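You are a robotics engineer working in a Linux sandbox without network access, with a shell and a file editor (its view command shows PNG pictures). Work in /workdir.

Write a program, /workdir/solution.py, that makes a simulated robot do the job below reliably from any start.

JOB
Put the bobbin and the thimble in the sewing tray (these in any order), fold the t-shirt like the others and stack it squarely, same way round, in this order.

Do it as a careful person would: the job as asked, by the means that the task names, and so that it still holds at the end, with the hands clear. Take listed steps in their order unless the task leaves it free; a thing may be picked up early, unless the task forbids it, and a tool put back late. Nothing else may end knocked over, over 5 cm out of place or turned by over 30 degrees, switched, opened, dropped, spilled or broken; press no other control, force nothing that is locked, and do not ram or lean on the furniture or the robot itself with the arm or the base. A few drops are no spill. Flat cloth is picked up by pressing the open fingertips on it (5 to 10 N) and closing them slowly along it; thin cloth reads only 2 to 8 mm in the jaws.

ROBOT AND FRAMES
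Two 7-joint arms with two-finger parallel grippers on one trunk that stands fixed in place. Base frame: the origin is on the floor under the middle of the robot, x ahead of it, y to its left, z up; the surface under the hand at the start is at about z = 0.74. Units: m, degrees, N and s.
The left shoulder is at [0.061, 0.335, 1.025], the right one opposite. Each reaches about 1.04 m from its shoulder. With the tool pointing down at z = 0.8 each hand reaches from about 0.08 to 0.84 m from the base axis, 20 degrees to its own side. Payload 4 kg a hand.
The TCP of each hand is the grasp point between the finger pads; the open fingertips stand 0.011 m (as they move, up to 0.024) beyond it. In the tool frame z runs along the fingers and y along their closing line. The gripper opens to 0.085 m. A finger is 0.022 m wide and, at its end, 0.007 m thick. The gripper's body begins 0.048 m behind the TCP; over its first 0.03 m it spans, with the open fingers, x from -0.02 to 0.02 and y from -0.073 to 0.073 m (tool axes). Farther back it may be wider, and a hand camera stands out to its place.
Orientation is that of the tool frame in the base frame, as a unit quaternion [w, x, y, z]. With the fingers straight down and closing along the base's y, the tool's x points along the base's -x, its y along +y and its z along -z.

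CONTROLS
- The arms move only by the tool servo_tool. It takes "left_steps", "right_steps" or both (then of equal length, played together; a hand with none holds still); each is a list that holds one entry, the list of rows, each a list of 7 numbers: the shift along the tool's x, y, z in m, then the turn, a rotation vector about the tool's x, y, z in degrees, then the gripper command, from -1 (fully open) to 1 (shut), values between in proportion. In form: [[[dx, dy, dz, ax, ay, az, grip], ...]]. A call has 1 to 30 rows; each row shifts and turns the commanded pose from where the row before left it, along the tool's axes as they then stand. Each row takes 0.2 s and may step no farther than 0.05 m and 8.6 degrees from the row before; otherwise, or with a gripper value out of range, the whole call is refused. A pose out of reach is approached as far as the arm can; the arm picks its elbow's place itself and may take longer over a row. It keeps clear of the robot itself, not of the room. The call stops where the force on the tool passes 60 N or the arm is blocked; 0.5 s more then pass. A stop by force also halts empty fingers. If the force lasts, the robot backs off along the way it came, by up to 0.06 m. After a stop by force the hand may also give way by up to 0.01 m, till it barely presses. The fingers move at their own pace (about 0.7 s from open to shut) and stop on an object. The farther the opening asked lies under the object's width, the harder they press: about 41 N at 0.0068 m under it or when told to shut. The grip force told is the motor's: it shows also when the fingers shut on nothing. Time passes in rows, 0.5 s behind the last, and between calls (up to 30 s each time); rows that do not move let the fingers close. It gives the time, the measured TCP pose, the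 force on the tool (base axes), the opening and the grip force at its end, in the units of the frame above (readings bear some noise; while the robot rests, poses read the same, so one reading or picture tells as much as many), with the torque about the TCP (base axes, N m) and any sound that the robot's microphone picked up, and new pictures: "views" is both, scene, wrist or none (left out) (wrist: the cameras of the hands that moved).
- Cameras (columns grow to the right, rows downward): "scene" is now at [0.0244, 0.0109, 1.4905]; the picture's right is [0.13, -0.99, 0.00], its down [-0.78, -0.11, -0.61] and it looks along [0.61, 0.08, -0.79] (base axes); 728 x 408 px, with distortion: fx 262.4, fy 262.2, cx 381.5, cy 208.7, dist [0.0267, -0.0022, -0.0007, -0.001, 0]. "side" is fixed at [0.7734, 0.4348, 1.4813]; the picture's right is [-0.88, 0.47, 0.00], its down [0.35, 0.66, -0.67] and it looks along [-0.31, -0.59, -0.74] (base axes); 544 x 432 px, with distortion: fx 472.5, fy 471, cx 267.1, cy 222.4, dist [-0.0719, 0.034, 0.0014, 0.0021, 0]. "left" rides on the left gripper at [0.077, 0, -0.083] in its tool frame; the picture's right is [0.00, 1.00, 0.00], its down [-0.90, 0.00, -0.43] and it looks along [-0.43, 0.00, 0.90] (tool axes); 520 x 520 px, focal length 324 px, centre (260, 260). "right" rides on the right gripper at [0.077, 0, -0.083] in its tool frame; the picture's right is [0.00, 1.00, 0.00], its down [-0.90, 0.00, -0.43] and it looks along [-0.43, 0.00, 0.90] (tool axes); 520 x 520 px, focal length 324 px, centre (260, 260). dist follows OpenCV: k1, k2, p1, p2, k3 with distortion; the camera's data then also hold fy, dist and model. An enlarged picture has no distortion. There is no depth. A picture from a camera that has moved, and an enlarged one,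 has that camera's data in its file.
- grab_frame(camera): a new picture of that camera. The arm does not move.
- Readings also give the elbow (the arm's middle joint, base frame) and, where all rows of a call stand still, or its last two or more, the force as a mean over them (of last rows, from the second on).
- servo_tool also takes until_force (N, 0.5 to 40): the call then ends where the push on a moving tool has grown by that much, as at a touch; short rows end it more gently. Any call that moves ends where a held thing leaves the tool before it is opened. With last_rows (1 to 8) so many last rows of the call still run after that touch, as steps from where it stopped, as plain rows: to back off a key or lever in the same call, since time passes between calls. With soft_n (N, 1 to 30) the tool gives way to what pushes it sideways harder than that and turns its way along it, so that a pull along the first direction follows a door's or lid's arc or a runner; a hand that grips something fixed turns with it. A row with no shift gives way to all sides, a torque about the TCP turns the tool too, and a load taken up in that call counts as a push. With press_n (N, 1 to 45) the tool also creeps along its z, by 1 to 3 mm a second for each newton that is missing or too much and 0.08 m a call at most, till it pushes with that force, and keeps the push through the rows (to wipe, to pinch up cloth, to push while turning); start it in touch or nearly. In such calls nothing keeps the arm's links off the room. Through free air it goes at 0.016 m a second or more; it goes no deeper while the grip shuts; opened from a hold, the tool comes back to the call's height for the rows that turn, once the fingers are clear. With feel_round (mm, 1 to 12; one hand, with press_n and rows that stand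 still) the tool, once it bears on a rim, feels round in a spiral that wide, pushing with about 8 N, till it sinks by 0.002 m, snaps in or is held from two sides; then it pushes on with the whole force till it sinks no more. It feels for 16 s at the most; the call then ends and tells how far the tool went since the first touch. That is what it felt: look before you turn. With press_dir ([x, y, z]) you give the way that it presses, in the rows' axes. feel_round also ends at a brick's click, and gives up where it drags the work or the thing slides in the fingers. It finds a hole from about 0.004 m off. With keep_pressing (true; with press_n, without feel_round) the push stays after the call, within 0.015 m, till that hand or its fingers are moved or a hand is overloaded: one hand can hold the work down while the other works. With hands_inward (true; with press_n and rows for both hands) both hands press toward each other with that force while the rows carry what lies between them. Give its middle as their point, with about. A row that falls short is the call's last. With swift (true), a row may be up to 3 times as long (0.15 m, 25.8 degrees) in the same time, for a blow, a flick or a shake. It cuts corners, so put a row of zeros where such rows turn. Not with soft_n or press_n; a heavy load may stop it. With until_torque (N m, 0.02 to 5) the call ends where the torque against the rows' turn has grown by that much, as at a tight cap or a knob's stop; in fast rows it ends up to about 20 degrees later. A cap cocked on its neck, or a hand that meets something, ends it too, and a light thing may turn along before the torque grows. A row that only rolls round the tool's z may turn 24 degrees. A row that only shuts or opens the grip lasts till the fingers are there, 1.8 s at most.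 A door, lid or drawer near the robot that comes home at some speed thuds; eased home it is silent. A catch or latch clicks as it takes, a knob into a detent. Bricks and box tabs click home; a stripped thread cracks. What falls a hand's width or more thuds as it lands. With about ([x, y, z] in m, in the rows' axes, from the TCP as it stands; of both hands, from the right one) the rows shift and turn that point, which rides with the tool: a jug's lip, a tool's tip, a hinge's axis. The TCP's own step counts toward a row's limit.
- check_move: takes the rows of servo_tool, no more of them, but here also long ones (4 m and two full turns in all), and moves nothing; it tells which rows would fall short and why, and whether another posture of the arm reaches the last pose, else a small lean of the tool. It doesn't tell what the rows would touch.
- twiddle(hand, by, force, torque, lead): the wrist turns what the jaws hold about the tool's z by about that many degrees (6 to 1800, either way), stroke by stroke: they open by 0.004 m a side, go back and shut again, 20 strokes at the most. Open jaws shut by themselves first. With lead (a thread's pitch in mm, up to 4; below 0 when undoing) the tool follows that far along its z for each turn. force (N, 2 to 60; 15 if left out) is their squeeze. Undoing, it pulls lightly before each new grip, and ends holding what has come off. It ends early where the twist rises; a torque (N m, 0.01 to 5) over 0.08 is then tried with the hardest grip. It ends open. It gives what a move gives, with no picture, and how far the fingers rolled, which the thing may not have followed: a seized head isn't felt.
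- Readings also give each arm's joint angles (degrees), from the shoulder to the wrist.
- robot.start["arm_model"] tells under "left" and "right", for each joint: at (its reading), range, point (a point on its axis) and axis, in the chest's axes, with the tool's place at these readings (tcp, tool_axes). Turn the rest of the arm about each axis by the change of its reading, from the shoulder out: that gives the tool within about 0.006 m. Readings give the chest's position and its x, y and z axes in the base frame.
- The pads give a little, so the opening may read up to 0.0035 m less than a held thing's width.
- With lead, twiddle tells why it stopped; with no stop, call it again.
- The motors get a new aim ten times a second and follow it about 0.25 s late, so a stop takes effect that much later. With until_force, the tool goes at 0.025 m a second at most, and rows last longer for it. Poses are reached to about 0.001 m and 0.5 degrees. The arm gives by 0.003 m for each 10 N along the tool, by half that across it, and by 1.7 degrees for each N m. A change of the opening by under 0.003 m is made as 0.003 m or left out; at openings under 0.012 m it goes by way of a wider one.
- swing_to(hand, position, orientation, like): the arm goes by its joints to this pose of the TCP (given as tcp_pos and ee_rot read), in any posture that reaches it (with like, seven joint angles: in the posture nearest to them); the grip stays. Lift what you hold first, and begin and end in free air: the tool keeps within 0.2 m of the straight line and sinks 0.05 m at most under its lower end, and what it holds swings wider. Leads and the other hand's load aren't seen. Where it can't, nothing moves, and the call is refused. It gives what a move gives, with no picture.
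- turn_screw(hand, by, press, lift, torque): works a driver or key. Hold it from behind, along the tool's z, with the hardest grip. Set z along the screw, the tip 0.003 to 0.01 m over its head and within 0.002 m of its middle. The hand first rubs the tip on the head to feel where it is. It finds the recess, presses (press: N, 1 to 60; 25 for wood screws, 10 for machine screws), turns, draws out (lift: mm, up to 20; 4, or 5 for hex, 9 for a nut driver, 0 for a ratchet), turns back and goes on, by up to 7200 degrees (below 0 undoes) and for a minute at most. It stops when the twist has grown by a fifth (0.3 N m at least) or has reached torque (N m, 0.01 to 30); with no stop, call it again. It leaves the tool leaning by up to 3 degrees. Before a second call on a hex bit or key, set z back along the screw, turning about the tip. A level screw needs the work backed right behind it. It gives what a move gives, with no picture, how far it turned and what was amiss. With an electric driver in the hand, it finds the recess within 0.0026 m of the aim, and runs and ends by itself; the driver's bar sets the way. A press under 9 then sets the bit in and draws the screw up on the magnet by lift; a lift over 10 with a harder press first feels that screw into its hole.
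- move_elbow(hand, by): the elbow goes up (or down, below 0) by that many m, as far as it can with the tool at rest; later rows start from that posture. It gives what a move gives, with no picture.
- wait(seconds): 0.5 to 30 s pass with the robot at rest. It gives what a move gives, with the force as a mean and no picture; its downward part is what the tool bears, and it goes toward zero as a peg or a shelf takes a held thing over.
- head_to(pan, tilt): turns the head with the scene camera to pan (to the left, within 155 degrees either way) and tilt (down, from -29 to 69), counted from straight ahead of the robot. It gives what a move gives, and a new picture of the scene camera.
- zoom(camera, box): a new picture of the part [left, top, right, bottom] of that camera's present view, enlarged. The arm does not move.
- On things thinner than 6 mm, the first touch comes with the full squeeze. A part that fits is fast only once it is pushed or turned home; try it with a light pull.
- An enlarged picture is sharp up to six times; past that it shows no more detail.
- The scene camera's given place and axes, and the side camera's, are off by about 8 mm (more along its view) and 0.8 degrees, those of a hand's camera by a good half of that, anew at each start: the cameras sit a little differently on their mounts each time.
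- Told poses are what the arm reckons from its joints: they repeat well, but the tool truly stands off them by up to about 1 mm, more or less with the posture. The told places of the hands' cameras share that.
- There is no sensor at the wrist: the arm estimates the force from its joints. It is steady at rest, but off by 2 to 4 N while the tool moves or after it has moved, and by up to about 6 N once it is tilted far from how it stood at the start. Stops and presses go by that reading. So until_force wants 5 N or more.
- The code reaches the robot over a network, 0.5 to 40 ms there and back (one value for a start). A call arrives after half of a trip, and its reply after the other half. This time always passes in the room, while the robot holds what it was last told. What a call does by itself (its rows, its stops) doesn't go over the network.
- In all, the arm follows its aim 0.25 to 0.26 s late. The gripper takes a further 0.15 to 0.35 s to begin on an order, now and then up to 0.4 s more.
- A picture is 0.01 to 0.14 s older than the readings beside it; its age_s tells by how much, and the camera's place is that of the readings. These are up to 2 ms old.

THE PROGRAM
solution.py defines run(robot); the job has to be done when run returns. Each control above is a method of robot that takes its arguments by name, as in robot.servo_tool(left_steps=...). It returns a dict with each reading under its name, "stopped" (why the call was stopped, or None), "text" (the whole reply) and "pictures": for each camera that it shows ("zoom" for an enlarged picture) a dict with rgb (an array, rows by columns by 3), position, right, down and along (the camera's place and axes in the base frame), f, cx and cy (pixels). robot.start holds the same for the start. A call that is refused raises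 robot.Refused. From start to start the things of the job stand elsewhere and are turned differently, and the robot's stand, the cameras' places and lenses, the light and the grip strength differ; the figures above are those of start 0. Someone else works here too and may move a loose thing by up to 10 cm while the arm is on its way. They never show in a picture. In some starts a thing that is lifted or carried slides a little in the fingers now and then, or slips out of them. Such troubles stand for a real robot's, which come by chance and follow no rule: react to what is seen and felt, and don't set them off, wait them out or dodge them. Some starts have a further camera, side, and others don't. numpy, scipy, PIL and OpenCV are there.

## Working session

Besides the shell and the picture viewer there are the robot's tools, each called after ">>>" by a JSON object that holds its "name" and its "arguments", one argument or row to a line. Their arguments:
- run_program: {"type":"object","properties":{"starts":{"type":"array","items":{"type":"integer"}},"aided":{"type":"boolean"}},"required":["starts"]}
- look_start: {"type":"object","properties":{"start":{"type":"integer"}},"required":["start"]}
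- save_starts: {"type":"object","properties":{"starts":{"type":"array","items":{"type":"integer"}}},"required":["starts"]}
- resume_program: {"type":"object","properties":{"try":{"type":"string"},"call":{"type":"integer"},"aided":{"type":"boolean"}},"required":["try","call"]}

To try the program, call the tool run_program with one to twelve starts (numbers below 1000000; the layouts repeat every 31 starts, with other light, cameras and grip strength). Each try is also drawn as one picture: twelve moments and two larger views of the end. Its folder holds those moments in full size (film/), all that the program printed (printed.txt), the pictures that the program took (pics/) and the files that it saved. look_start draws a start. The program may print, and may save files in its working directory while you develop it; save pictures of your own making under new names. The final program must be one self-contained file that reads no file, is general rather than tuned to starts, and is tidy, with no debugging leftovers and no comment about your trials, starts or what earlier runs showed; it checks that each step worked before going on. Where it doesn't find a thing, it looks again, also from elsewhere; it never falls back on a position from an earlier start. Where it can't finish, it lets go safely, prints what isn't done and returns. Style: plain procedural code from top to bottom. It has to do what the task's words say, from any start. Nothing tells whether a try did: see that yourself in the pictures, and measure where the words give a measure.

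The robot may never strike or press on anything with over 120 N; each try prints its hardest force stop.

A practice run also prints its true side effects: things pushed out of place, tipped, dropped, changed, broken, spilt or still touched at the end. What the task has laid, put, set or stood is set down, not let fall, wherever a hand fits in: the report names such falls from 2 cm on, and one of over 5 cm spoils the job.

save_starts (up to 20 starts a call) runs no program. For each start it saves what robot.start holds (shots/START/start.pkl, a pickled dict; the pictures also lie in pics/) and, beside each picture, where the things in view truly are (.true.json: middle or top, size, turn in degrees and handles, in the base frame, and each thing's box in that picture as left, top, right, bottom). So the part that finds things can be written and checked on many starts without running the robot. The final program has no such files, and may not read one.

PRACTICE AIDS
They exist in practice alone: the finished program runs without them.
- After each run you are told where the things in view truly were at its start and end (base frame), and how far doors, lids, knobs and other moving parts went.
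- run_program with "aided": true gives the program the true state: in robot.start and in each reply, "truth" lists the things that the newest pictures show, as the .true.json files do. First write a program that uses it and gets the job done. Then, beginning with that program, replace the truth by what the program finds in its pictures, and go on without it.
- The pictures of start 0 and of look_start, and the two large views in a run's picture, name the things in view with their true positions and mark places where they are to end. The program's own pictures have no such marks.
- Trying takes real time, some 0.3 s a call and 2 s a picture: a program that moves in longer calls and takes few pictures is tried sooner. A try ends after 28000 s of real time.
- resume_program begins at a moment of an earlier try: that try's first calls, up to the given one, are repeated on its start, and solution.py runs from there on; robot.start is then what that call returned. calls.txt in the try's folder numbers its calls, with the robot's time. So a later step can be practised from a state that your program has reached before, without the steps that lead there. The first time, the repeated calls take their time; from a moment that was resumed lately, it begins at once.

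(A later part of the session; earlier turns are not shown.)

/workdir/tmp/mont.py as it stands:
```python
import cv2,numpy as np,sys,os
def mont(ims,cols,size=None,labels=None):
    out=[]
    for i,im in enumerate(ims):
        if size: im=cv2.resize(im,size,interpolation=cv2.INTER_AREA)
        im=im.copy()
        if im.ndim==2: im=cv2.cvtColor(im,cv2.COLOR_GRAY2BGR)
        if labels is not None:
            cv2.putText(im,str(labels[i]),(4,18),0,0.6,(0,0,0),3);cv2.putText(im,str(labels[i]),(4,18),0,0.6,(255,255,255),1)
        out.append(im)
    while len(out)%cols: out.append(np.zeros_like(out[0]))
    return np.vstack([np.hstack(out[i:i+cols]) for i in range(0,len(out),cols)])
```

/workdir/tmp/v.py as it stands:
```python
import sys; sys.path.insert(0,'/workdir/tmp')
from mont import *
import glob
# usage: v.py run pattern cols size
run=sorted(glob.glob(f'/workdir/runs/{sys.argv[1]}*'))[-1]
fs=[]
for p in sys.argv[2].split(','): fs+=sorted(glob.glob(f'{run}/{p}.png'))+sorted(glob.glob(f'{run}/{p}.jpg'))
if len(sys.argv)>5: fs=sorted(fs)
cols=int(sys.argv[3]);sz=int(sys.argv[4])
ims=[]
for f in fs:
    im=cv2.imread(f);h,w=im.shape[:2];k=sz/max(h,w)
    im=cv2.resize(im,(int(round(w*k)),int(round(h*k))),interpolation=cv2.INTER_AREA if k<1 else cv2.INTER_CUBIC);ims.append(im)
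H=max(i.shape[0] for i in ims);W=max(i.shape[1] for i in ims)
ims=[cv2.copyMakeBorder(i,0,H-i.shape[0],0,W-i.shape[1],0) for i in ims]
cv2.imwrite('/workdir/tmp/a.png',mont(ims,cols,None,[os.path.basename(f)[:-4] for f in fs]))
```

View /workdir/tmp/a.png

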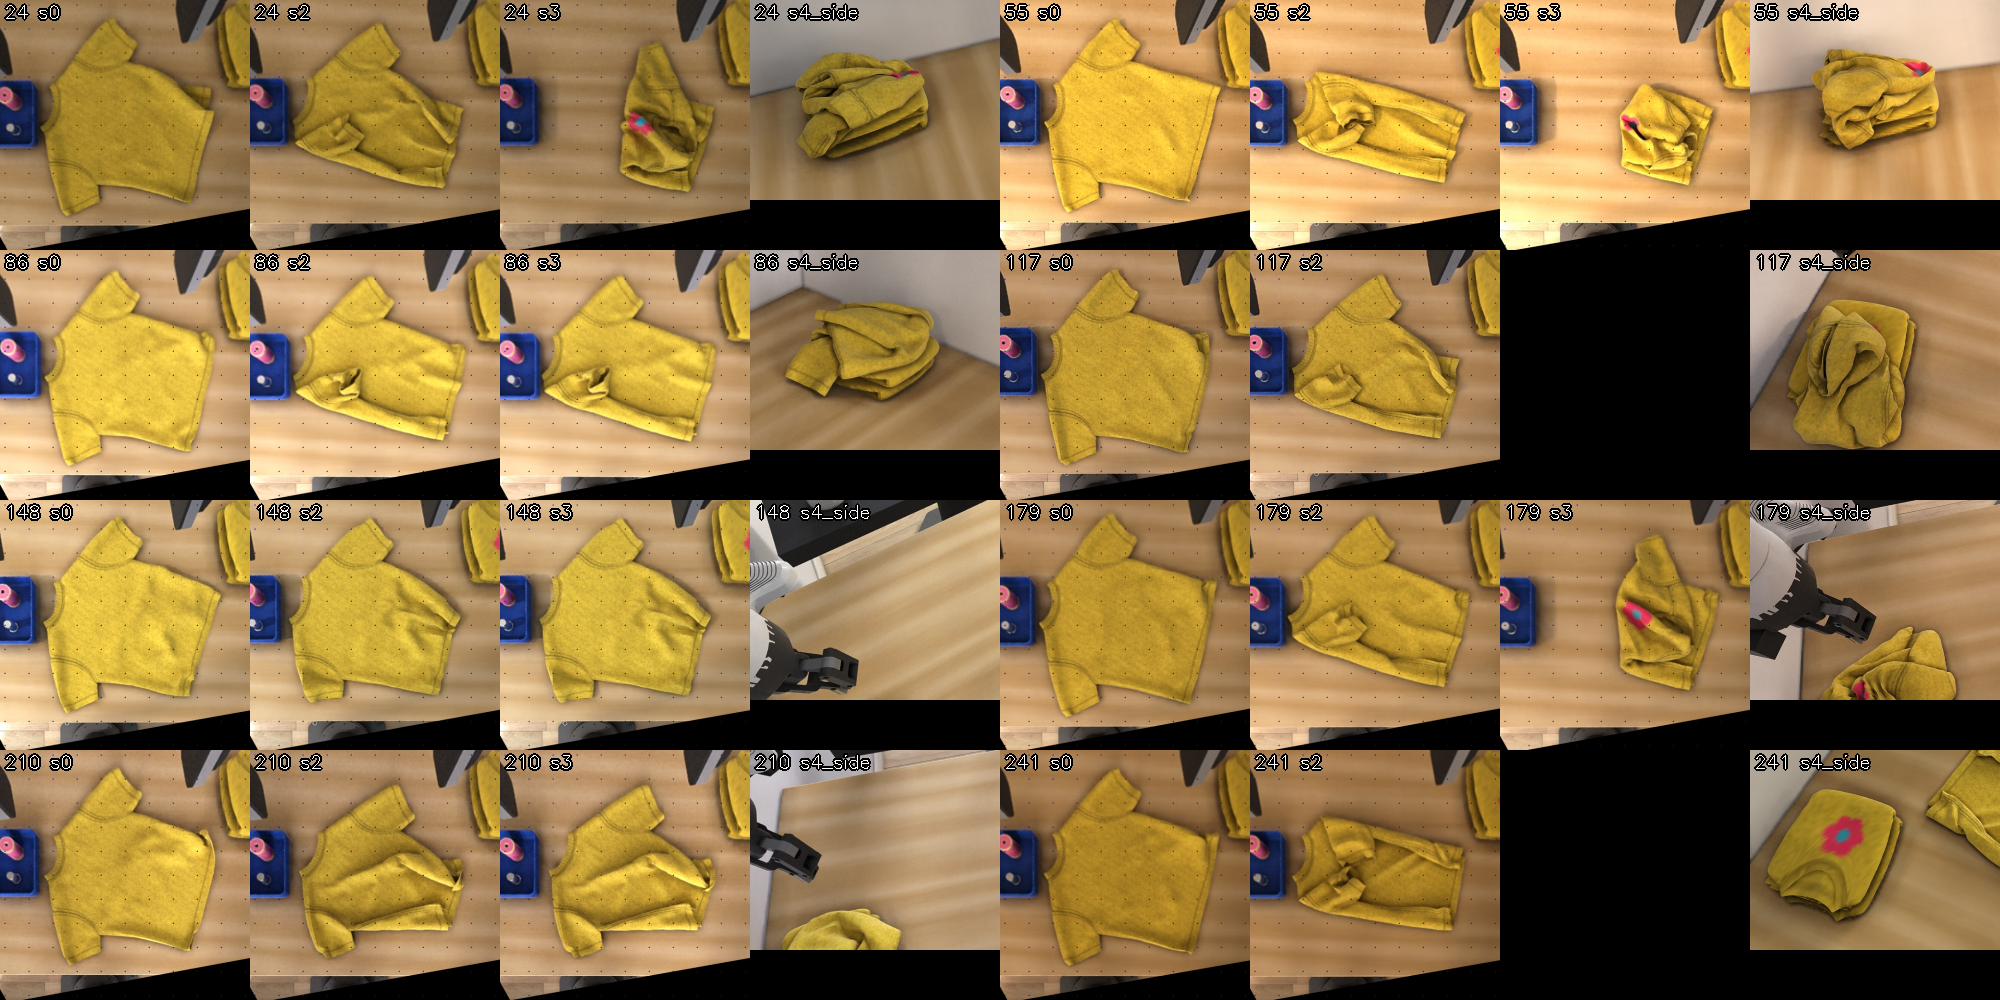

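```bash
cd /workdir && for s in 24 55 86 117 148 179 210 241; do echo $s $(grep closed runs/016_start$s/log.txt | sed -E 's/closed (l|r)[a-z]* t=([0-9.]*) \[ *([-0-9.]*) *([-0-9.]*) *([-0-9.]*).*open ([0-9.]*) gf ([0-9.]*).*/\1:z\5,o\6,g\7/'); done; python3 tmp/v.py 016_start55 'h-1_side,h1_side,s2_side,h3_side,s3_side,h4_side,h5_side,s4_side' 4 480
```

```text
24 l:z0.745,o0.0017,g40.4 r:z0.742,o0.0017,g39.7 l:z0.742,o0.0017,g39.8 r:z0.742,o0.0025,g39.6 l:z0.742,o0.0,g32.7 r:z0.742,o0.0025,g40.0 l:z0.743,o0.0028,g6.0 r:z0.745,o0.0031,g39.4
55 l:z0.744,o0.0031,g3.9 r:z0.742,o0.0028,g6.5 l:z0.742,o0.0012,g26.1 r:z0.742,o0.0025,g26.0 l:z0.743,o0.0015,g25.8 r:z0.742,o0.0019,g25.9 l:z0.742,o0.0028,g4.1 r:z0.745,o0.0028,g26.1
86 l:z0.744,o0.002,g33.0 r:z0.742,o0.0032,g5.4 l:z0.741,o0.002,g6.5 r:z0.742,o0.0015,g32.9 l:z0.741,o0.0,g26.3 r:z0.742,o0.0,g26.7 l:z0.741,o0.0,g23.8 r:z0.742,o0.0045,g8.9
117 l:z0.745,o0.0024,g6.6 r:z0.743,o0.0024,g6.8 l:z0.742,o0.0032,g4.7 r:z0.742,o0.0024,g36.3 l:z0.743,o0.0,g29.1 r:z0.742,o0.002,g35.6 r:z0.742,o0.0024,g4.9
148 l:z0.745,o0.0017,g31.5 r:z0.743,o0.0017,g32.0 l:z0.743,o0.0,g32.1 r:z0.743,o0.0026,g4.5 l:z0.744,o0.0,g25.2 r:z0.743,o0.0026,g31.8 l:z0.745,o0.0,g23.7 r:z0.743,o0.005,g7.3
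179 l:z0.745,o0.0016,g44.4 r:z0.743,o0.0016,g44.2 l:z0.742,o0.0016,g44.2 r:z0.743,o0.0019,g43.6 l:z0.742,o0.0,g34.7 r:z0.743,o0.0,g33.6 l:z0.742,o0.0026,g7.6 r:z0.749,o0.007,g15.8
210 l:z0.744,o0.002,g20.2 r:z0.743,o0.0032,g2.5 l:z0.743,o0.0,g17.6 r:z0.743,o0.0032,g20.8 l:z0.743,o0.0016,g0.8 r:z0.744,o0.0024,g20.7 l:z0.742,o0.0,g16.4 r:z0.745,o0.0036,g20.4
241 l:z0.744,o0.0012,g40.5 r:z0.742,o0.0019,g14.3 l:z0.742,o0.0015,g40.6 r:z0.742,o0.0025,g41.3 l:z0.743,o0.0015,g41.2 r:z0.742,o0.0015,g40.7 r:z0.742,o0.0,g32.7
```

View /workdir/tmp/a.png

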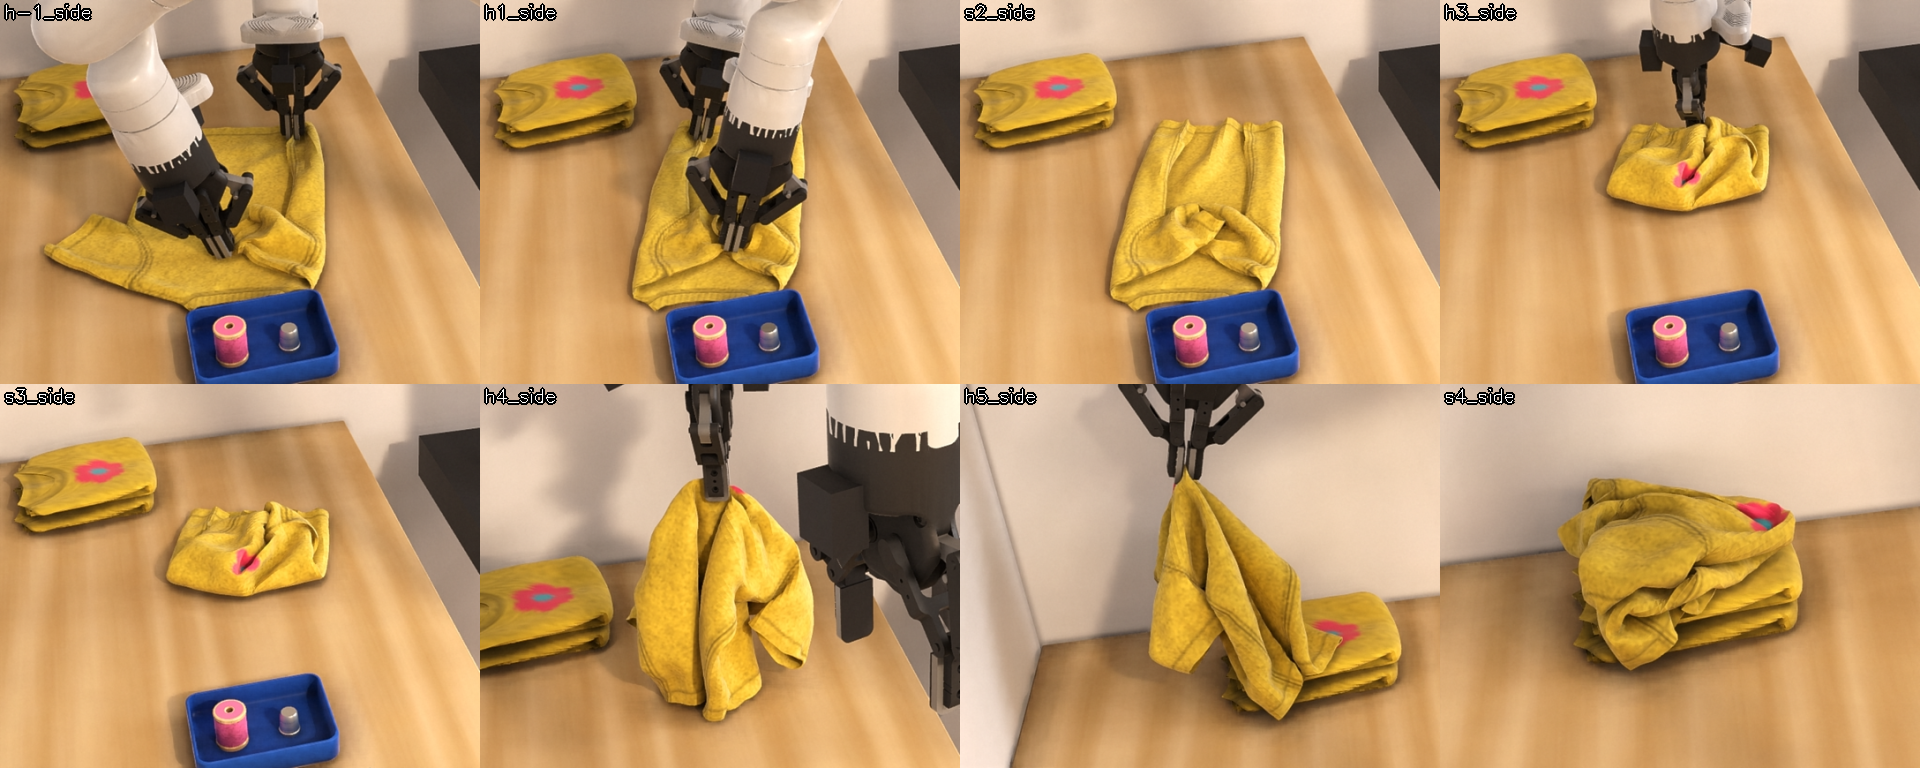

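```bash
cd /workdir; ls; ls runs | tail -12; wc -l src/* dev/*; cat src/a_base.py
```

```text
dev
pics
runs
shots
solution.py
src
start0
tmp
015_start24
015_start272
015_start55
015_start86
016_start117
016_start148
016_start179
016_start210
016_start24
016_start241
016_start55
016_start86
  265 src/a_base.py
   44 dev/e1.py
   39 dev/e2.py
   55 dev/e3.py
   34 dev/e3a.py
   36 dev/k1.py
  107 dev/lib0.py
   38 dev/lib1.py
   40 dev/lib2.py
  105 dev/x0.py
  763 total
import numpy as np
import cv2
from scipy import ndimage
from scipy.optimize import least_squares, minimize
from scipy.spatial.transform import Rotation

HANDS = ("left", "right")
TABLE_Z = 0.74
TIP = 0.024                  # shut fingertips beyond the TCP
SHUT = 1.0
STRAIGHT_DOWN = np.diag([-1.0, 1.0, -1.0])

state = {}


class GiveUp(Exception):
    """A step failed and there is no way left to put it right."""


# ---------------------------------------------------------------- geometry

def heading(degrees):
    a = np.radians(degrees)
    return np.stack([np.cos(a), np.sin(a)], -1)


def bearing(v):
    v = np.asarray(v)
    return np.degrees(np.arctan2(v[..., 1], v[..., 0]))


def wrap(degrees, period=360.0):
    return (degrees + period / 2) % period - period / 2


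def norm(v):
    return np.linalg.norm(v, axis=-1)


def at_height(xy, height):
    """The point that far above the table."""
    xy = np.asarray(xy, float)
    return np.concatenate([xy[..., :2], np.broadcast_to(TABLE_Z + np.asarray(height, float), xy.shape[:-1])[..., None]], -1)


def turn(vector):
    """Rotation matrices from rotation vectors (radians)."""
    vector = np.asarray(vector, float)
    return Rotation.from_rotvec(vector.reshape(-1, 3)).as_matrix().reshape(vector.shape[:-1] + (3, 3))


def turn_of(matrix):
    return Rotation.from_matrix(matrix.reshape(-1, 3, 3)).as_rotvec().reshape(matrix.shape[:-2] + (3,))


def tool_axes(yaw, lean=(0.0, 0.0)):
    """Fingers down, turned by yaw, then tipped by the level vector lean (degrees) toward where it points."""
    yaw, lean = np.radians(yaw), np.radians(lean)
    tilt = np.stack([lean[..., 1], -lean[..., 0], 0 * lean[..., 0]], -1)
    return turn(tilt) @ turn(np.multiply.outer(yaw, [0.0, 0.0, 1.0])) @ STRAIGHT_DOWN


def grip_for(opening):
    return float(np.clip(1 - 2 * opening / 0.085, -1, 1))


def tip_beyond_tcp(opening):
    return float(np.sqrt(0.05713 ** 2 - (opening / 2 - 0.0049) ** 2)) - 0.0325


# ---------------------------------------------------------------- arm model

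def chain(hand, joints):
    """Joint points, joint axes, TCP and tool axes for an array of joint readings."""
    model = state["model"][hand]
    angles = np.radians(joints - model["at"])
    rot = np.broadcast_to(np.eye(3), angles.shape[:-1] + (3, 3))
    shift = np.zeros(angles.shape[:-1] + (3,)) + state["chest"]
    points, axes = [], []
    for i in range(7):
        point, axis = model["point"][i], model["axis"][i]
        points.append(rot @ point + shift)
        axes.append(rot @ axis)
        k = np.cross(np.eye(3), axis)
        a = angles[..., i, None, None]
        rot = rot @ (np.eye(3) + np.sin(a) * k + (1 - np.cos(a)) * (k @ k))
        shift = points[-1] - rot @ point
    return np.stack(points, -2), np.stack(axes, -2), rot @ model["tcp"] + shift, rot @ model["tool_axes"].T


def follow(hand, joints, places, axes):
    """The joints along ways of poses (way, step, ...), moving as little as they can, as the arm does."""
    q = np.broadcast_to(joints, (len(places), 7)).astype(float)
    track = []
    for step in range(places.shape[1]):
        for _ in range(2):
            points, directions, tcp, rot = chain(hand, q)
            jacobian = np.concatenate([np.cross(directions, tcp[:, None] - points), directions], -1)
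            off = axes[:, step] @ rot.transpose(0, 2, 1)
            twist = np.stack([off[:, 2, 1] - off[:, 1, 2], off[:, 0, 2] - off[:, 2, 0], off[:, 1, 0] - off[:, 0, 1]], -1)
            error = np.concatenate([places[:, step] - tcp, twist / 2], -1)
            weights = np.linalg.solve(jacobian.transpose(0, 2, 1) @ jacobian + 1e-4 * np.eye(6), error[..., None])
            q = q + np.clip(np.degrees(jacobian @ weights)[..., 0], -25, 25)
        track.append(q)
    return np.stack(track, 1)


# A "spot" is a hand's pose as six numbers: the shut fingertips' x, y, z, then yaw and lean as in tool_axes.

def spot(xy, height, yaw, lean=(0.0, 0.0)):
    return np.array([xy[0], xy[1], TABLE_Z + height, yaw, lean[0], lean[1]], float)


def poses_of(spots):
    axes = tool_axes(spots[..., 3], spots[..., 4:6])
    return spots[..., :3] - TIP * axes[..., 2], axes


def between(a, b, steps):
    """Even steps from a (left out) to b; a and b may be arrays of spots."""
    share = np.arange(1, steps + 1)[:, None] / steps
    return a[..., None, :] + (b - a)[..., None, :] * share


# Balls round the gripper, its camera and the wrist: x, y, z in the tool frame and radius.
HAND_BALLS = np.array([[0, 0, 0.008, 0.016], [0, 0.022, -0.04, 0.026], [0, -0.022, -0.04, 0.026],
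                       [0, 0.028, -0.082, 0.032], [0, -0.028, -0.082, 0.032], [0.08, 0, -0.095, 0.026],
                       [-0.05, 0, -0.11, 0.027], [0.058, 0, -0.17, 0.032],
                       [0, 0, -0.13, 0.047], [0, 0, -0.19, 0.048], [0, 0, -0.25, 0.048], [0, 0, -0.31, 0.056]])
ARM_RADII = np.array([0.05, 0.05, 0.052, 0.072, 0.06, 0.055, 0.052])
RADII = np.concatenate([HAND_BALLS[:, 3], ARM_RADII])


def balls(hand, joints):
    """The middles of the balls that wrap the arm; their sizes are RADII."""
    points, _, tcp, rot = chain(hand, joints)
    shoulder, elbow, wrist = points[..., 1, :], points[..., 3, :], points[..., 5, :]
    arm = [wrist + (elbow - wrist) * k for k in (0.25, 0.5, 0.75, 1.0)]
    arm += [elbow + (shoulder - elbow) * k for k in (0.2, 0.4, 0.6)]
    return np.concatenate([tcp[..., None, :] + HAND_BALLS[:, :3] @ np.swapaxes(rot, -1, -2), np.stack(arm, -2)], -2)


def margins(hand, joints, spots):
    """How much room the joints and the arm keep along ways of spots (way, step, 6): one figure a way, in cm or
    in steps of 4 degrees, below 0 where the way is not safe. Also gives the joints along the ways."""
    places, axes = poses_of(spots)
    track = follow(hand, joints, places, axes)
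    low, high = state["model"][hand]["range"].T
    spare = np.minimum(track - low - [10, 10, 10, 22, 10, 8, 14], high - track - [10, 10, 10, 5, 10, 8, 14]).min((1, 2)) / 4
    missed = norm(chain(hand, track)[2] - places).max(1)
    return np.minimum(np.where(missed < 0.004, spare, -5.0), room_gap(balls(hand, track)).min(1) * 100), track


def room_gap(middles):
    """The least gap between an arm's balls and the walls, the table top and the tall things on it."""
    gaps = [(middles[..., 1:, 2] - TABLE_Z - RADII[1:] - 0.003).min(-1) * 4]
    for normal, offset in state["walls"]:
        gaps.append((middles[..., :2] @ normal - offset - RADII - 0.012).min(-1))
    if "heights" in state:
        gaps.append(obstacle_gap(middles))
    return np.min(gaps, 0)


def arms_gap(left_joints, right_joints):
    a, b = balls("left", left_joints), balls("right", right_joints)
    return (norm(a[..., :, None, :] - b[..., None, :, :]) - RADII[:, None] - RADII).min((-1, -2))


def safety(ways, joints=None):
    """The least margin of ways {hand: (way, step, 6)} played together; a hand with none holds still."""
    joints = joints or {hand: joints_of(hand) for hand in HANDS}
    least, tracks = np.inf, {}
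    for hand in HANDS:
        if hand in ways:
            margin, tracks[hand] = margins(hand, joints[hand], ways[hand])
            least = np.minimum(least, margin)
        else:
            tracks[hand] = joints[hand][..., None, :]
    gap = arms_gap(tracks["left"], tracks["right"]).min(-1)
    return np.minimum(least, (gap - 0.004) * 200), {hand: tracks[hand][..., -1, :] for hand in HANDS}


# ---------------------------------------------------------------- motion

def note(reply):
    state["now"] = reply
    return reply


def joints_of(hand):
    return np.array(state["now"][hand + "_joint angles"], float)


def opening(hand):
    return state["now"][hand + "_opening"]


def pose(hand):
    w, x, y, z = state["now"][hand + "_ee_rot"]
    return np.array(state["now"][hand + "_tcp_pos"], float), Rotation.from_quat([x, y, z, w]).as_matrix()


def shoulder(hand):
    return state["chest"][:2] + state["model"][hand]["point"][0][:2]


def middle_yaw(hand, xy):
    """The yaw at which the wrist's roll is in the middle of its range."""
    return bearing(np.asarray(xy)[..., :2] - shoulder(hand)) + (180 if hand == "left" else -180)


def here(hand):
    place, axes = pose(hand)
    along = axes[:, 2]
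    lean = np.degrees(np.arccos(np.clip(-along[2], -1, 1))) * along[:2] / max(norm(along[:2]), 1e-9)
    yaw = bearing(-(tool_axes(0.0, lean) @ STRAIGHT_DOWN).T @ axes[:, 0])
    tip = place + TIP * along
    guess = middle_yaw(hand, tip) + joints_of(hand)[6] * (-1 if hand == "left" else 1)
    return np.array([*tip, guess + wrap(yaw - guess), *lean])


def spread(goals, step=0.044, least=1):
    """Ways from the present spots through the goals {hand: spots}, in steps that a row can make."""
    corners = {hand: np.vstack([here(hand), goal]) for hand, goal in goals.items()}
    legs = np.array([np.diff(c, axis=0) for c in corners.values()])
    turning = np.hypot(legs[..., 3], norm(legs[..., 4:6])) + 0.25 * np.minimum(abs(legs[..., 3]), norm(legs[..., 4:6]))
    counts = np.maximum(np.ceil(np.maximum(norm(legs[..., :3]) / step, turning / 8.0).max(0) - 1e-6), least).astype(int)
    return {hand: np.vstack([between(c[i], c[i + 1], n) for i, n in enumerate(counts)]) for hand, c in corners.items()}


def play(robot, ways, **options):
    """Runs the ways, with each hand's grip as last set."""
    steps = {}
    for hand, way in ways.items():
        place, axes = pose(hand)
        places, turns = poses_of(way)
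        before, turns_before = np.vstack([place, places[:-1]]), np.concatenate([axes[None], turns[:-1]])
        shift = np.einsum("nji,nj->ni", turns_before, places - before)
        twist = np.degrees(turn_of(turns_before.transpose(0, 2, 1) @ turns))
        steps[hand] = np.c_[shift, twist, np.full(len(way), state["grip"][hand])].tolist()
    count = len(next(iter(ways.values())))
    for first in range(0, count, 30):
        given = {key: value for key, value in options.items() if key != "views" or first + 30 >= count}
        reply = note(robot.servo_tool(**{hand + "_steps": [rows[first:first + 30]] for hand, rows in steps.items()}, **given))
        if reply["stopped"]:
            break
    return reply


def hold_still(robot, openings, rows=1, **options):
    """Rows that only set the fingers of these hands; an opening of 0 shuts them."""
    for hand, width in openings.items():
        state["grip"][hand] = grip_for(width)
    steps = {hand + "_steps": [[[0, 0, 0, 0, 0, 0, state["grip"][hand]]] * rows] for hand in openings}
    return note(robot.servo_tool(**steps, **options))


def begin(robot):
    start = note(robot.start)
    state["chest"] = np.array(start["chest position"], float)
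    state["model"] = {hand: {key: np.array(value, float) for key, value in start["arm_model"][hand].items()} for hand in HANDS}
    for model in state["model"].values():
        model["axis"] /= norm(model["axis"])[:, None]
    state["grip"] = {hand: -1.0 for hand in HANDS}
    state["walls"] = []
```

```bash
cd /workdir; cat dev/x0.py; cat dev/e3a.py; cat dev/e3.py; cat tmp/dry.py
```

```text
# ======== experiment helpers
import time,os,pickle,sys,traceback
LOG=open('log.txt','w') if not os.environ.get('DRY') else sys.stdout
np.set_printoptions(precision=3,suppress=True,linewidth=200)
def log(*a): print(*a,file=LOG,flush=True)
VAR={258.6:0,305.5:1,298.8:2,258.7:3,296.9:4,303.3:5,278.3:6,256.9:7,318.1:8,301.4:9,298.1:10,248.9:11}
U=heading
def thing(n,r=None):
    for t in (r or state['now']).get('truth',[]):
        if t['name']==n: return t
def own(tag=''):
    t=thing('baby t-shirt')
    if t: log(tag,'t=%.0f own'%state['now']['time'],t['own_corners'],'neck',t['neck'],'top',t['top_z'],'open',t['lies_open'])
def show(h,tag=''):
    r=state['now'];log(tag,h,'t=%.1f'%r['time'],here(h),'F',r[h+'_wrist_force'],'open',r[h+'_opening'],'gf',r[h+'_grip_force'],'J',r[h+'_joint angles'])
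def move(robot,step=0.044,least=1,grip=None,**kw):
    goals={h:kw.pop(h) for h in HANDS if h in kw}
    ways=spread(goals,step,least)
    for h,w in (grip or {}).items(): state['grip'][h]=grip_for(w)
    m,q=safety({h:w[None] for h,w in ways.items()})
    if m[0]<0:
        det={}
        for h,w in ways.items():
            mm,tr=margins(h,joints_of(h),w[None]);det[h]=(mm.round(1),room_gap(balls(h,tr)).min().round(3),tr[0].min(0).round(),tr[0].max(0).round())
        log('UNSAFE line',traceback.extract_stack()[-2].line[:70],m,det)
    r=play(robot,ways,**kw)
    if r['stopped']: log('STOP',r['stopped'])
    for h in ways:
        e=abs(joints_of(h)-q[h][0]).max()
        if e>12: log('JOINTS differ',h,joints_of(h),q[h][0].round())
    return r
def solve(h,s):
    az=bearing(s[:2]-shoulder(h));k=1 if h=='right' else 1
    q=np.array([az*(-1 if h=='left' else 1)*JS[h],20,0,90,0,70,0.]);return q
def home(robot,h,s):
    # posture with the elbow straight up
    q0=np.array([bearing(s[:2]-shoulder(h))*(1 if h=='right' else -1),20,0,90,0,70,(s[3]-middle_yaw(h,s))*(1 if h=='right' else -1)])
    p,R=poses_of(s);q=follow(h,q0,np.repeat(p[None,None],6,1),np.repeat(R[None,None],6,1))[0,-1]
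    x,y,z,w=Rotation.from_matrix(R).as_quat()
    note(robot.swing_to(hand=h,position=p.tolist(),orientation=[w,x,y,z],like=q.tolist()));log('home',h,q.round(),joints_of(h))
def xbegin(robot):
    begin(robot);state['t0']=time.time()
    for h in HANDS: state['grip'][h]=1.0 if opening(h)<0.012 else grip_for(opening(h))
    ho=thing('upright holder',robot.start);hx,hy=ho['centre'][:2] if ho else (0.462,0.24)
    state['walls']=[(np.array([0,1.]),hy-0.79),(np.array([-1.,0]),-(hx+0.44))]
def proj(c,P):
    d=np.atleast_2d(P)-c['position'];z=d@c['along'];x=d@c['right']/z;y=d@c['down']/z
    if 'dist' in c:
        k1,k2,p1,p2,k3=c['dist'];r2=x*x+y*y;k=1+k1*r2+k2*r2*r2+k3*r2**3
        x,y=x*k+2*p1*x*y+p2*(r2+2*x*x),y*k+p1*(r2+2*y*y)+2*p2*x*y
    return np.c_[c['cx']+c['f']*x,c['cy']+c.get('fy',c['f'])*y]
def zoom_at(robot,cam,c,P,size):
    u=proj(c,P)[0];h=size/2*c['f']/((np.array(P)-c['position'])@c['along'])
    H,W=c['rgb'].shape[:2]
    u=np.clip(u,[h,h],[W-h,H-h])
    return robot.zoom(camera=cam,box=[int(u[0]-h),int(u[1]-h),int(u[0]+h),int(u[1]+h)])['pictures']['zoom']
def ortho(ci,c,r,res=0.001,z=0.748):
    xs=np.arange(c[0]+r,c[0]-r,-res);ys=np.arange(c[1]+r,c[1]-r,-res)
    X,Y=np.meshgrid(xs,ys,indexing='ij')
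    u=proj(ci,np.c_[X.ravel(),Y.ravel(),np.full(X.size,z)]).astype(np.float32)
    im=cv2.remap(ci['rgb'][...,::-1].copy(),u[:,0].reshape(X.shape),u[:,1].reshape(X.shape),cv2.INTER_LINEAR)
    for k in range(10,im.shape[0],50):
        for j in range(10,im.shape[0],50): cv2.circle(im,(k,j),1,(255,0,0),-1)
    return im
def side(robot,tag,c,size=0.42,z=0.76):
    if os.environ.get('DRY'): return
    if 'side' not in state: state['side']=robot.start['pictures'].get('side') or robot.grab_frame(camera='side')['pictures']['side']
    cv2.imwrite(tag+'_side.png',zoom_at(robot,'side',state['side'],[c[0],c[1],z],size)['rgb'][...,::-1])
def snap(robot,c,tag,h=0.30,r=0.26):
    move(robot,right=spot([0.35,-0.38],0.3,-85),left=spot([c[0]-0.05,c[1]+0.02],h,10),grip={'left':0.085},views='wrist')
    if os.environ.get('DRY'): return
    cv2.imwrite(tag+'.png',ortho(state['now']['pictures']['left'],c,r));side(robot,tag,c);own(tag)
def small_parts(robot,h='left'):
    st=robot.start;tr=np.array(thing('sewing tray',st)['centre'])
    for n,off,z in(('bobbin',0.028,0.012),('thimble',-0.028,0.006)):
        c=np.array(thing(n,st)['centre']);t=tr[:2]+[off,0]
        move(robot,grip={h:0.05},**{h:[spot(c,0.1,10),spot(c,z,10)]})
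        hold_still(robot,{h:0})
        if opening(h)<0.01: move(robot,**{h:spot(c,0.1,10)});continue
        move(robot,**{h:[spot(c,0.1,10),spot(t,0.1,10),spot(t,z+0.006,10)]})
        hold_still(robot,{h:0.045});move(robot,**{h:spot(t,0.13,10)})
def back(s,d):
    s=s.copy();s[:3]-=d*tool_axes(s[3],s[4:6])[:,2];return s
def pinch(robot,T,w=0.02,force=7,high=0.07,views=None):
    move(robot,grip={h:w for h in T},**{h:[back(s,high),back(s,0.03),back(s,0.006)] for h,s in T.items()})
    hold_still(robot,{h:w for h in T},2,press_n=force,**({'views':views} if views else {}))
    hold_still(robot,{h:0 for h in T},press_n=force)
    for h in T: show(h,'closed')
def release(robot,hs,w=0.022,up=0.08):
    hold_still(robot,{h:w for h in hs})
    move(robot,step=0.03,**{h:here(h)+[0,0,up,0,0,0] for h in hs})
def frame(c,a): return lambda t,s:np.array(c)+(s-0.16)*U(a)+t*U(a-90)
def heapframe(robot):
    o=np.array(thing('baby t-shirt',robot.start)['own_corners']);e=o[2,:2]-o[1,:2];e/=np.linalg.norm(e)
    M=np.array([e,[-e[1],e[0]]]).T
    return (lambda a,b:o[1,:2]+M@[a,b]),np.degrees(np.arctan2(e[1],e[0]))
def arc(s0,s1,hk,n,add=0.0):
    f=np.arange(1,n+1)/n;e=(1-np.cos(np.pi*f))/2
    w=s0+(s1-s0)*f[:,None];w[:,:2]=s0[:2]+(s1-s0)[:2]*e[:,None]
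    w[:,2]+=(hk*norm((s1-s0)[:2])/2+add)*np.sin(np.pi*f);return w
def run(robot):
    try: experiment(robot)
    except Exception: log(traceback.format_exc());print('EXC')
    log('end',state['now']['time'],'real',time.time()-state['t0'])
def first_lay(robot,a,c,dr=180,D=0.47):
    H,hy=heapframe(robot)
    home(robot,'right',spot([0.42,-0.33],0.28,-75))
    home(robot,'left',spot([0.45,0.1],0.28,10))
    small_parts(robot)
    yl=hy+13-90;yr=hy-39-90
    pinch(robot,{'left':spot(H(0.168,0.011)+0.010*U(hy-77)+0.006*U(hy+190),0,yl,8*U(yl))})
    move(robot,left=here('left')+[0,0.01,0.02,0,-8,-15],step=0.02)
    pinch(robot,{'right':spot(H(0.002,0.003)+0.006*U(hy-39)+0.010*U(hy-129),0,yr)})
    move(robot,right=spot([0.47,-0.25],0.19,-35),left=spot([0.5,-0.04],0.19,0))
    F=frame(c,a)
    gp={'left':(-0.189,0.240),'right':(-0.109,0.008)};yaws={'left':5,'right':-25}
    ends={h:F(*gp[h]) for h in gp};d=U(dr)
    def at(s): return {h:spot(ends[h]-d*D*(1-s),0.008+0.385*(1-s),yaws[h],[40-55*s,0]) for h in ends}
    move(robot,**at(0));hold_still(robot,{h:0 for h in HANDS},2)
    move(robot,**{h:[at((i+1)/22)[h] for i in range(22)] for h in ends})
    release(robot,HANDS);snap(robot,c,'s0')
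TPL=np.array([(0.119,0),(-0.119,0),(-0.2,0.243),(0.2,0.243)])
def fit(c,a):
    if os.environ.get('DRY'): return c,a,np.array([frame(c,a)(*p) for p in TPL])
    o=np.array(thing('baby t-shirt')['own_corners'])[:,:2]
    A=TPL-TPL.mean(0);B=o-o.mean(0);th=np.degrees(np.arctan2((A[:,0]*B[:,1]-A[:,1]*B[:,0]).sum(),(A*B).sum()))
    a=th+90;c=o.mean(0)+(0.16-TPL[:,1].mean())*U(a);log('fit',c,a,o-np.array([frame(c,a)(*p) for p in TPL]))
    return c,a,o
def side_fold(robot,c,a,o,sg,ts,th,hk,t1,z1,w=0.022,add=0.01):
    F=frame(c,a);tin=-sg*U(a-90)
    tip,cor=(o[2],o[1]) if sg<0 else (o[3],o[0])
    T={'left':spot(tip+0.010*tin,0,a),'right':spot(cor+0.006*tin+0.012*U(a),0,a-180)}
    if sg>0: T['left'][4:6]=12*U(a+180)
    pinch(robot,T,w=w)
    E={'left':spot(F(sg*ts,0.243),z1,T['left'][3],-t1*tin*(1 if sg<0 else 1)+(12*U(a+180) if sg<0 else 0)),'right':spot(F(sg*th,0.012),0.008,T['right'][3],-t1*tin*(0.0 if sg<0 else 1))}
    move(robot,**{h:arc(here(h),E[h],hk,12,add) for h in T})
    side(robot,'h%d'%sg,c)
    release(robot,HANDS,w=0.03)
def experiment(robot):
    xbegin(robot)
    v=VAR[robot.start['pictures']['scene']['f']]
    log('variant',v)
    a=80;c=np.array([0.46,-0.14])
    first_lay(robot,a,c)
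    c,a,o=fit(c,a);F=frame(c,a)
    ts=[-0.014,-0.014,0.0,0.0,-0.014,-0.025,-0.014,0.01][v]
    th=[0.055,0.045,0.055,0.045,0.045,0.045,0.035,0.055][v]
    hk=[0.45,0.3,0.45,0.3,0.6,0.3,0.45,0.45][v]
    t1=[15,15,15,15,15,15,0,0][v]
    side_fold(robot,c,a,o,-1,ts,th,hk,t1,0.010)
    side_fold(robot,c,a,o,1,ts,th,hk,t1,0.016)
    snap(robot,c,'s2')
    pile=np.array([0.621,-0.421]);pa=5
    mode='AAABADAB'[v]
    h='left' if mode!='B' else 'right'
    neck=F(0,0.305)
    yaw=a-90+(0 if h=='left' else -180)
    if h=='right': move(robot,left=spot([0.4,0.25],0.3,20))
    pinch(robot,{h:spot(F(0,0.300),0.002,yaw,[0,0] if h=='left' else 0*U(a))},w=0.03)
    if mode!='B':
        hk2=[0.6,0.8,0.45,0,0.6,0.6,0.6,0][v];se=[0.01,0.01,0.01,0,0.0,0.02,0.01,0][v]
        move(robot,left=arc(here(h),spot(F(0,se),0.018,yaw,10*U(a+180)),hk2,16))
        side(robot,'h3',c);release(robot,[h],w=0.03);snap(robot,c,'s3')
        move(robot,left=spot([0.4,0.25],0.3,20));h='right'
        sf=0.165
        if mode=='A':
            tl=[0,28,0,0,0,0,20,0][v];w=[0.05,0.04,0.035,0,0.05,0,0.05,0][v]
            yaw=a-90-180
            pinch(robot,{h:spot(F(0,sf-w*0.25),0.002+w/2*np.sin(np.radians(tl)),yaw,tl*U(a+180))},w=w)
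            p0=here(h);yaw2=yaw+wrap(pa-(a+180));L=0.16
            up=[0.2,0.2,0.2,0,0.16,0,0.2,0][v]
            move(robot,right=[p0+[*(0.03*U(a+180)),0.06,0,0,0],spot(p0[:2]+0.11*U(a+180),up,yaw)]);side(robot,'h4',p0[:2]+0.11*U(a+180),0.36,0.85)
            e=pile-0.08*U(pa)
            move(robot,right=spot(e+0.17*U(pa),0.04+0.175,yaw2,15*U(pa)));side(robot,'h5',e+0.17*U(pa),0.36,0.85)
            move(robot,step=0.025,right=[spot(e+0.13*U(pa),0.04+0.13,yaw2,20*U(pa)),spot(e+0.06*U(pa),0.04+0.06,yaw2,25*U(pa)),spot(e,0.04+0.01,yaw2,(10+tl*0.6)*U(pa))])
            release(robot,[h],w=0.04)
        else:
            yaw=a-90-180
            pinch(robot,{h:spot(F(0,0.085),0.012,yaw)},w=0.06,force=10)
            yaw2=yaw+wrap(pa-(a+180))
            move(robot,right=here(h)+[0,0,0.16,0,0,0]);side(robot,'h4',here(h),0.36,0.85)
            move(robot,right=spot(pile,0.18,yaw2));side(robot,'h5',pile,0.36,0.85)
            move(robot,step=0.02,right=spot(pile,0.052,yaw2));release(robot,[h],w=0.06)
    else:
        p0=here(h);yaw2=yaw+wrap(pa-(a+180))
        move(robot,right=[spot(F(0,0.26),0.1,yaw),spot(F(0,0.12),0.26,yaw),spot(F(0,0.03),0.36,yaw)]);side(robot,'h4',F(0,0.03),0.5,0.92)
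        e=pile+0.075*U(pa)
        move(robot,right=spot(e,0.04+0.33,yaw2,25*U(pa)));side(robot,'h5',e,0.5,0.92)
        move(robot,step=0.025,right=[spot(e-0.03*U(pa),0.04+0.28,yaw2,15*U(pa)),spot(e-0.15*U(pa),0.04+0.15,yaw2),spot(e-0.07*U(pa),0.04+0.09,yaw2),spot(e,0.04+0.02,yaw2)])
        release(robot,[h],w=0.03)
    move(robot,right=spot(pile-[0.08,-0.03],0.28,-25),grip={'right':0.085},views='wrist')
    if not os.environ.get('DRY'): cv2.imwrite('s4.png',ortho(state['now']['pictures']['right'],pile,0.16,0.0007,0.79))
    side(robot,'s4',pile,0.3);own('end')
import sys,os,pickle,copy,json,glob
os.environ['DRY']='1'
exec(open('/workdir/solution.py').read())
sys.path.insert(0,'/workdir/tmp')
import kin
class Fake:
    class Refused(Exception): pass
    def __init__(s,n):
        s.start=kin.load(n);s.start['truth']=list(kin.truth(n).values());s.r={k:v for k,v in s.start.items()}
    def set(s,h,q):
        _,_,p,R=chain(h,q);x,y,z,w=Rotation.from_matrix(R).as_quat()
        s.r=dict(s.r);s.r[h+'_joint angles']=q.round(1).tolist();s.r[h+'_tcp_pos']=p;s.r[h+'_ee_rot']=[w,x,y,z]
    def swing_to(s,hand,position,orientation,like): s.set(hand,np.array(like));return s.r
    def servo_tool(s,**k):
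        for h in HANDS:
            if h+'_steps' not in k: continue
            p,R=pose(h);P=[];A=[]
            for row in k[h+'_steps'][0]:
                row=np.array(row)
                if norm(row[:3])>0.05 or norm(row[3:6])>8.6: raise s.Refused(str(row))
                p=p+R@row[:3];R=R@turn(np.radians(row[3:6]));P.append(p);A.append(R)
            s.set(h,follow(h,joints_of(h),np.array(P+P[-1:])[None],np.array(A+A[-1:])[None])[0,-1]);s.r[h+'_opening']=max(0.011,(1-row[6])*0.0425)
        s.r['time']+=0.5+0.2*len(P);s.r['stopped']=None
        return s.r
for n in sys.argv[1:]:
    state.clear();run(Fake(int(n)))
```

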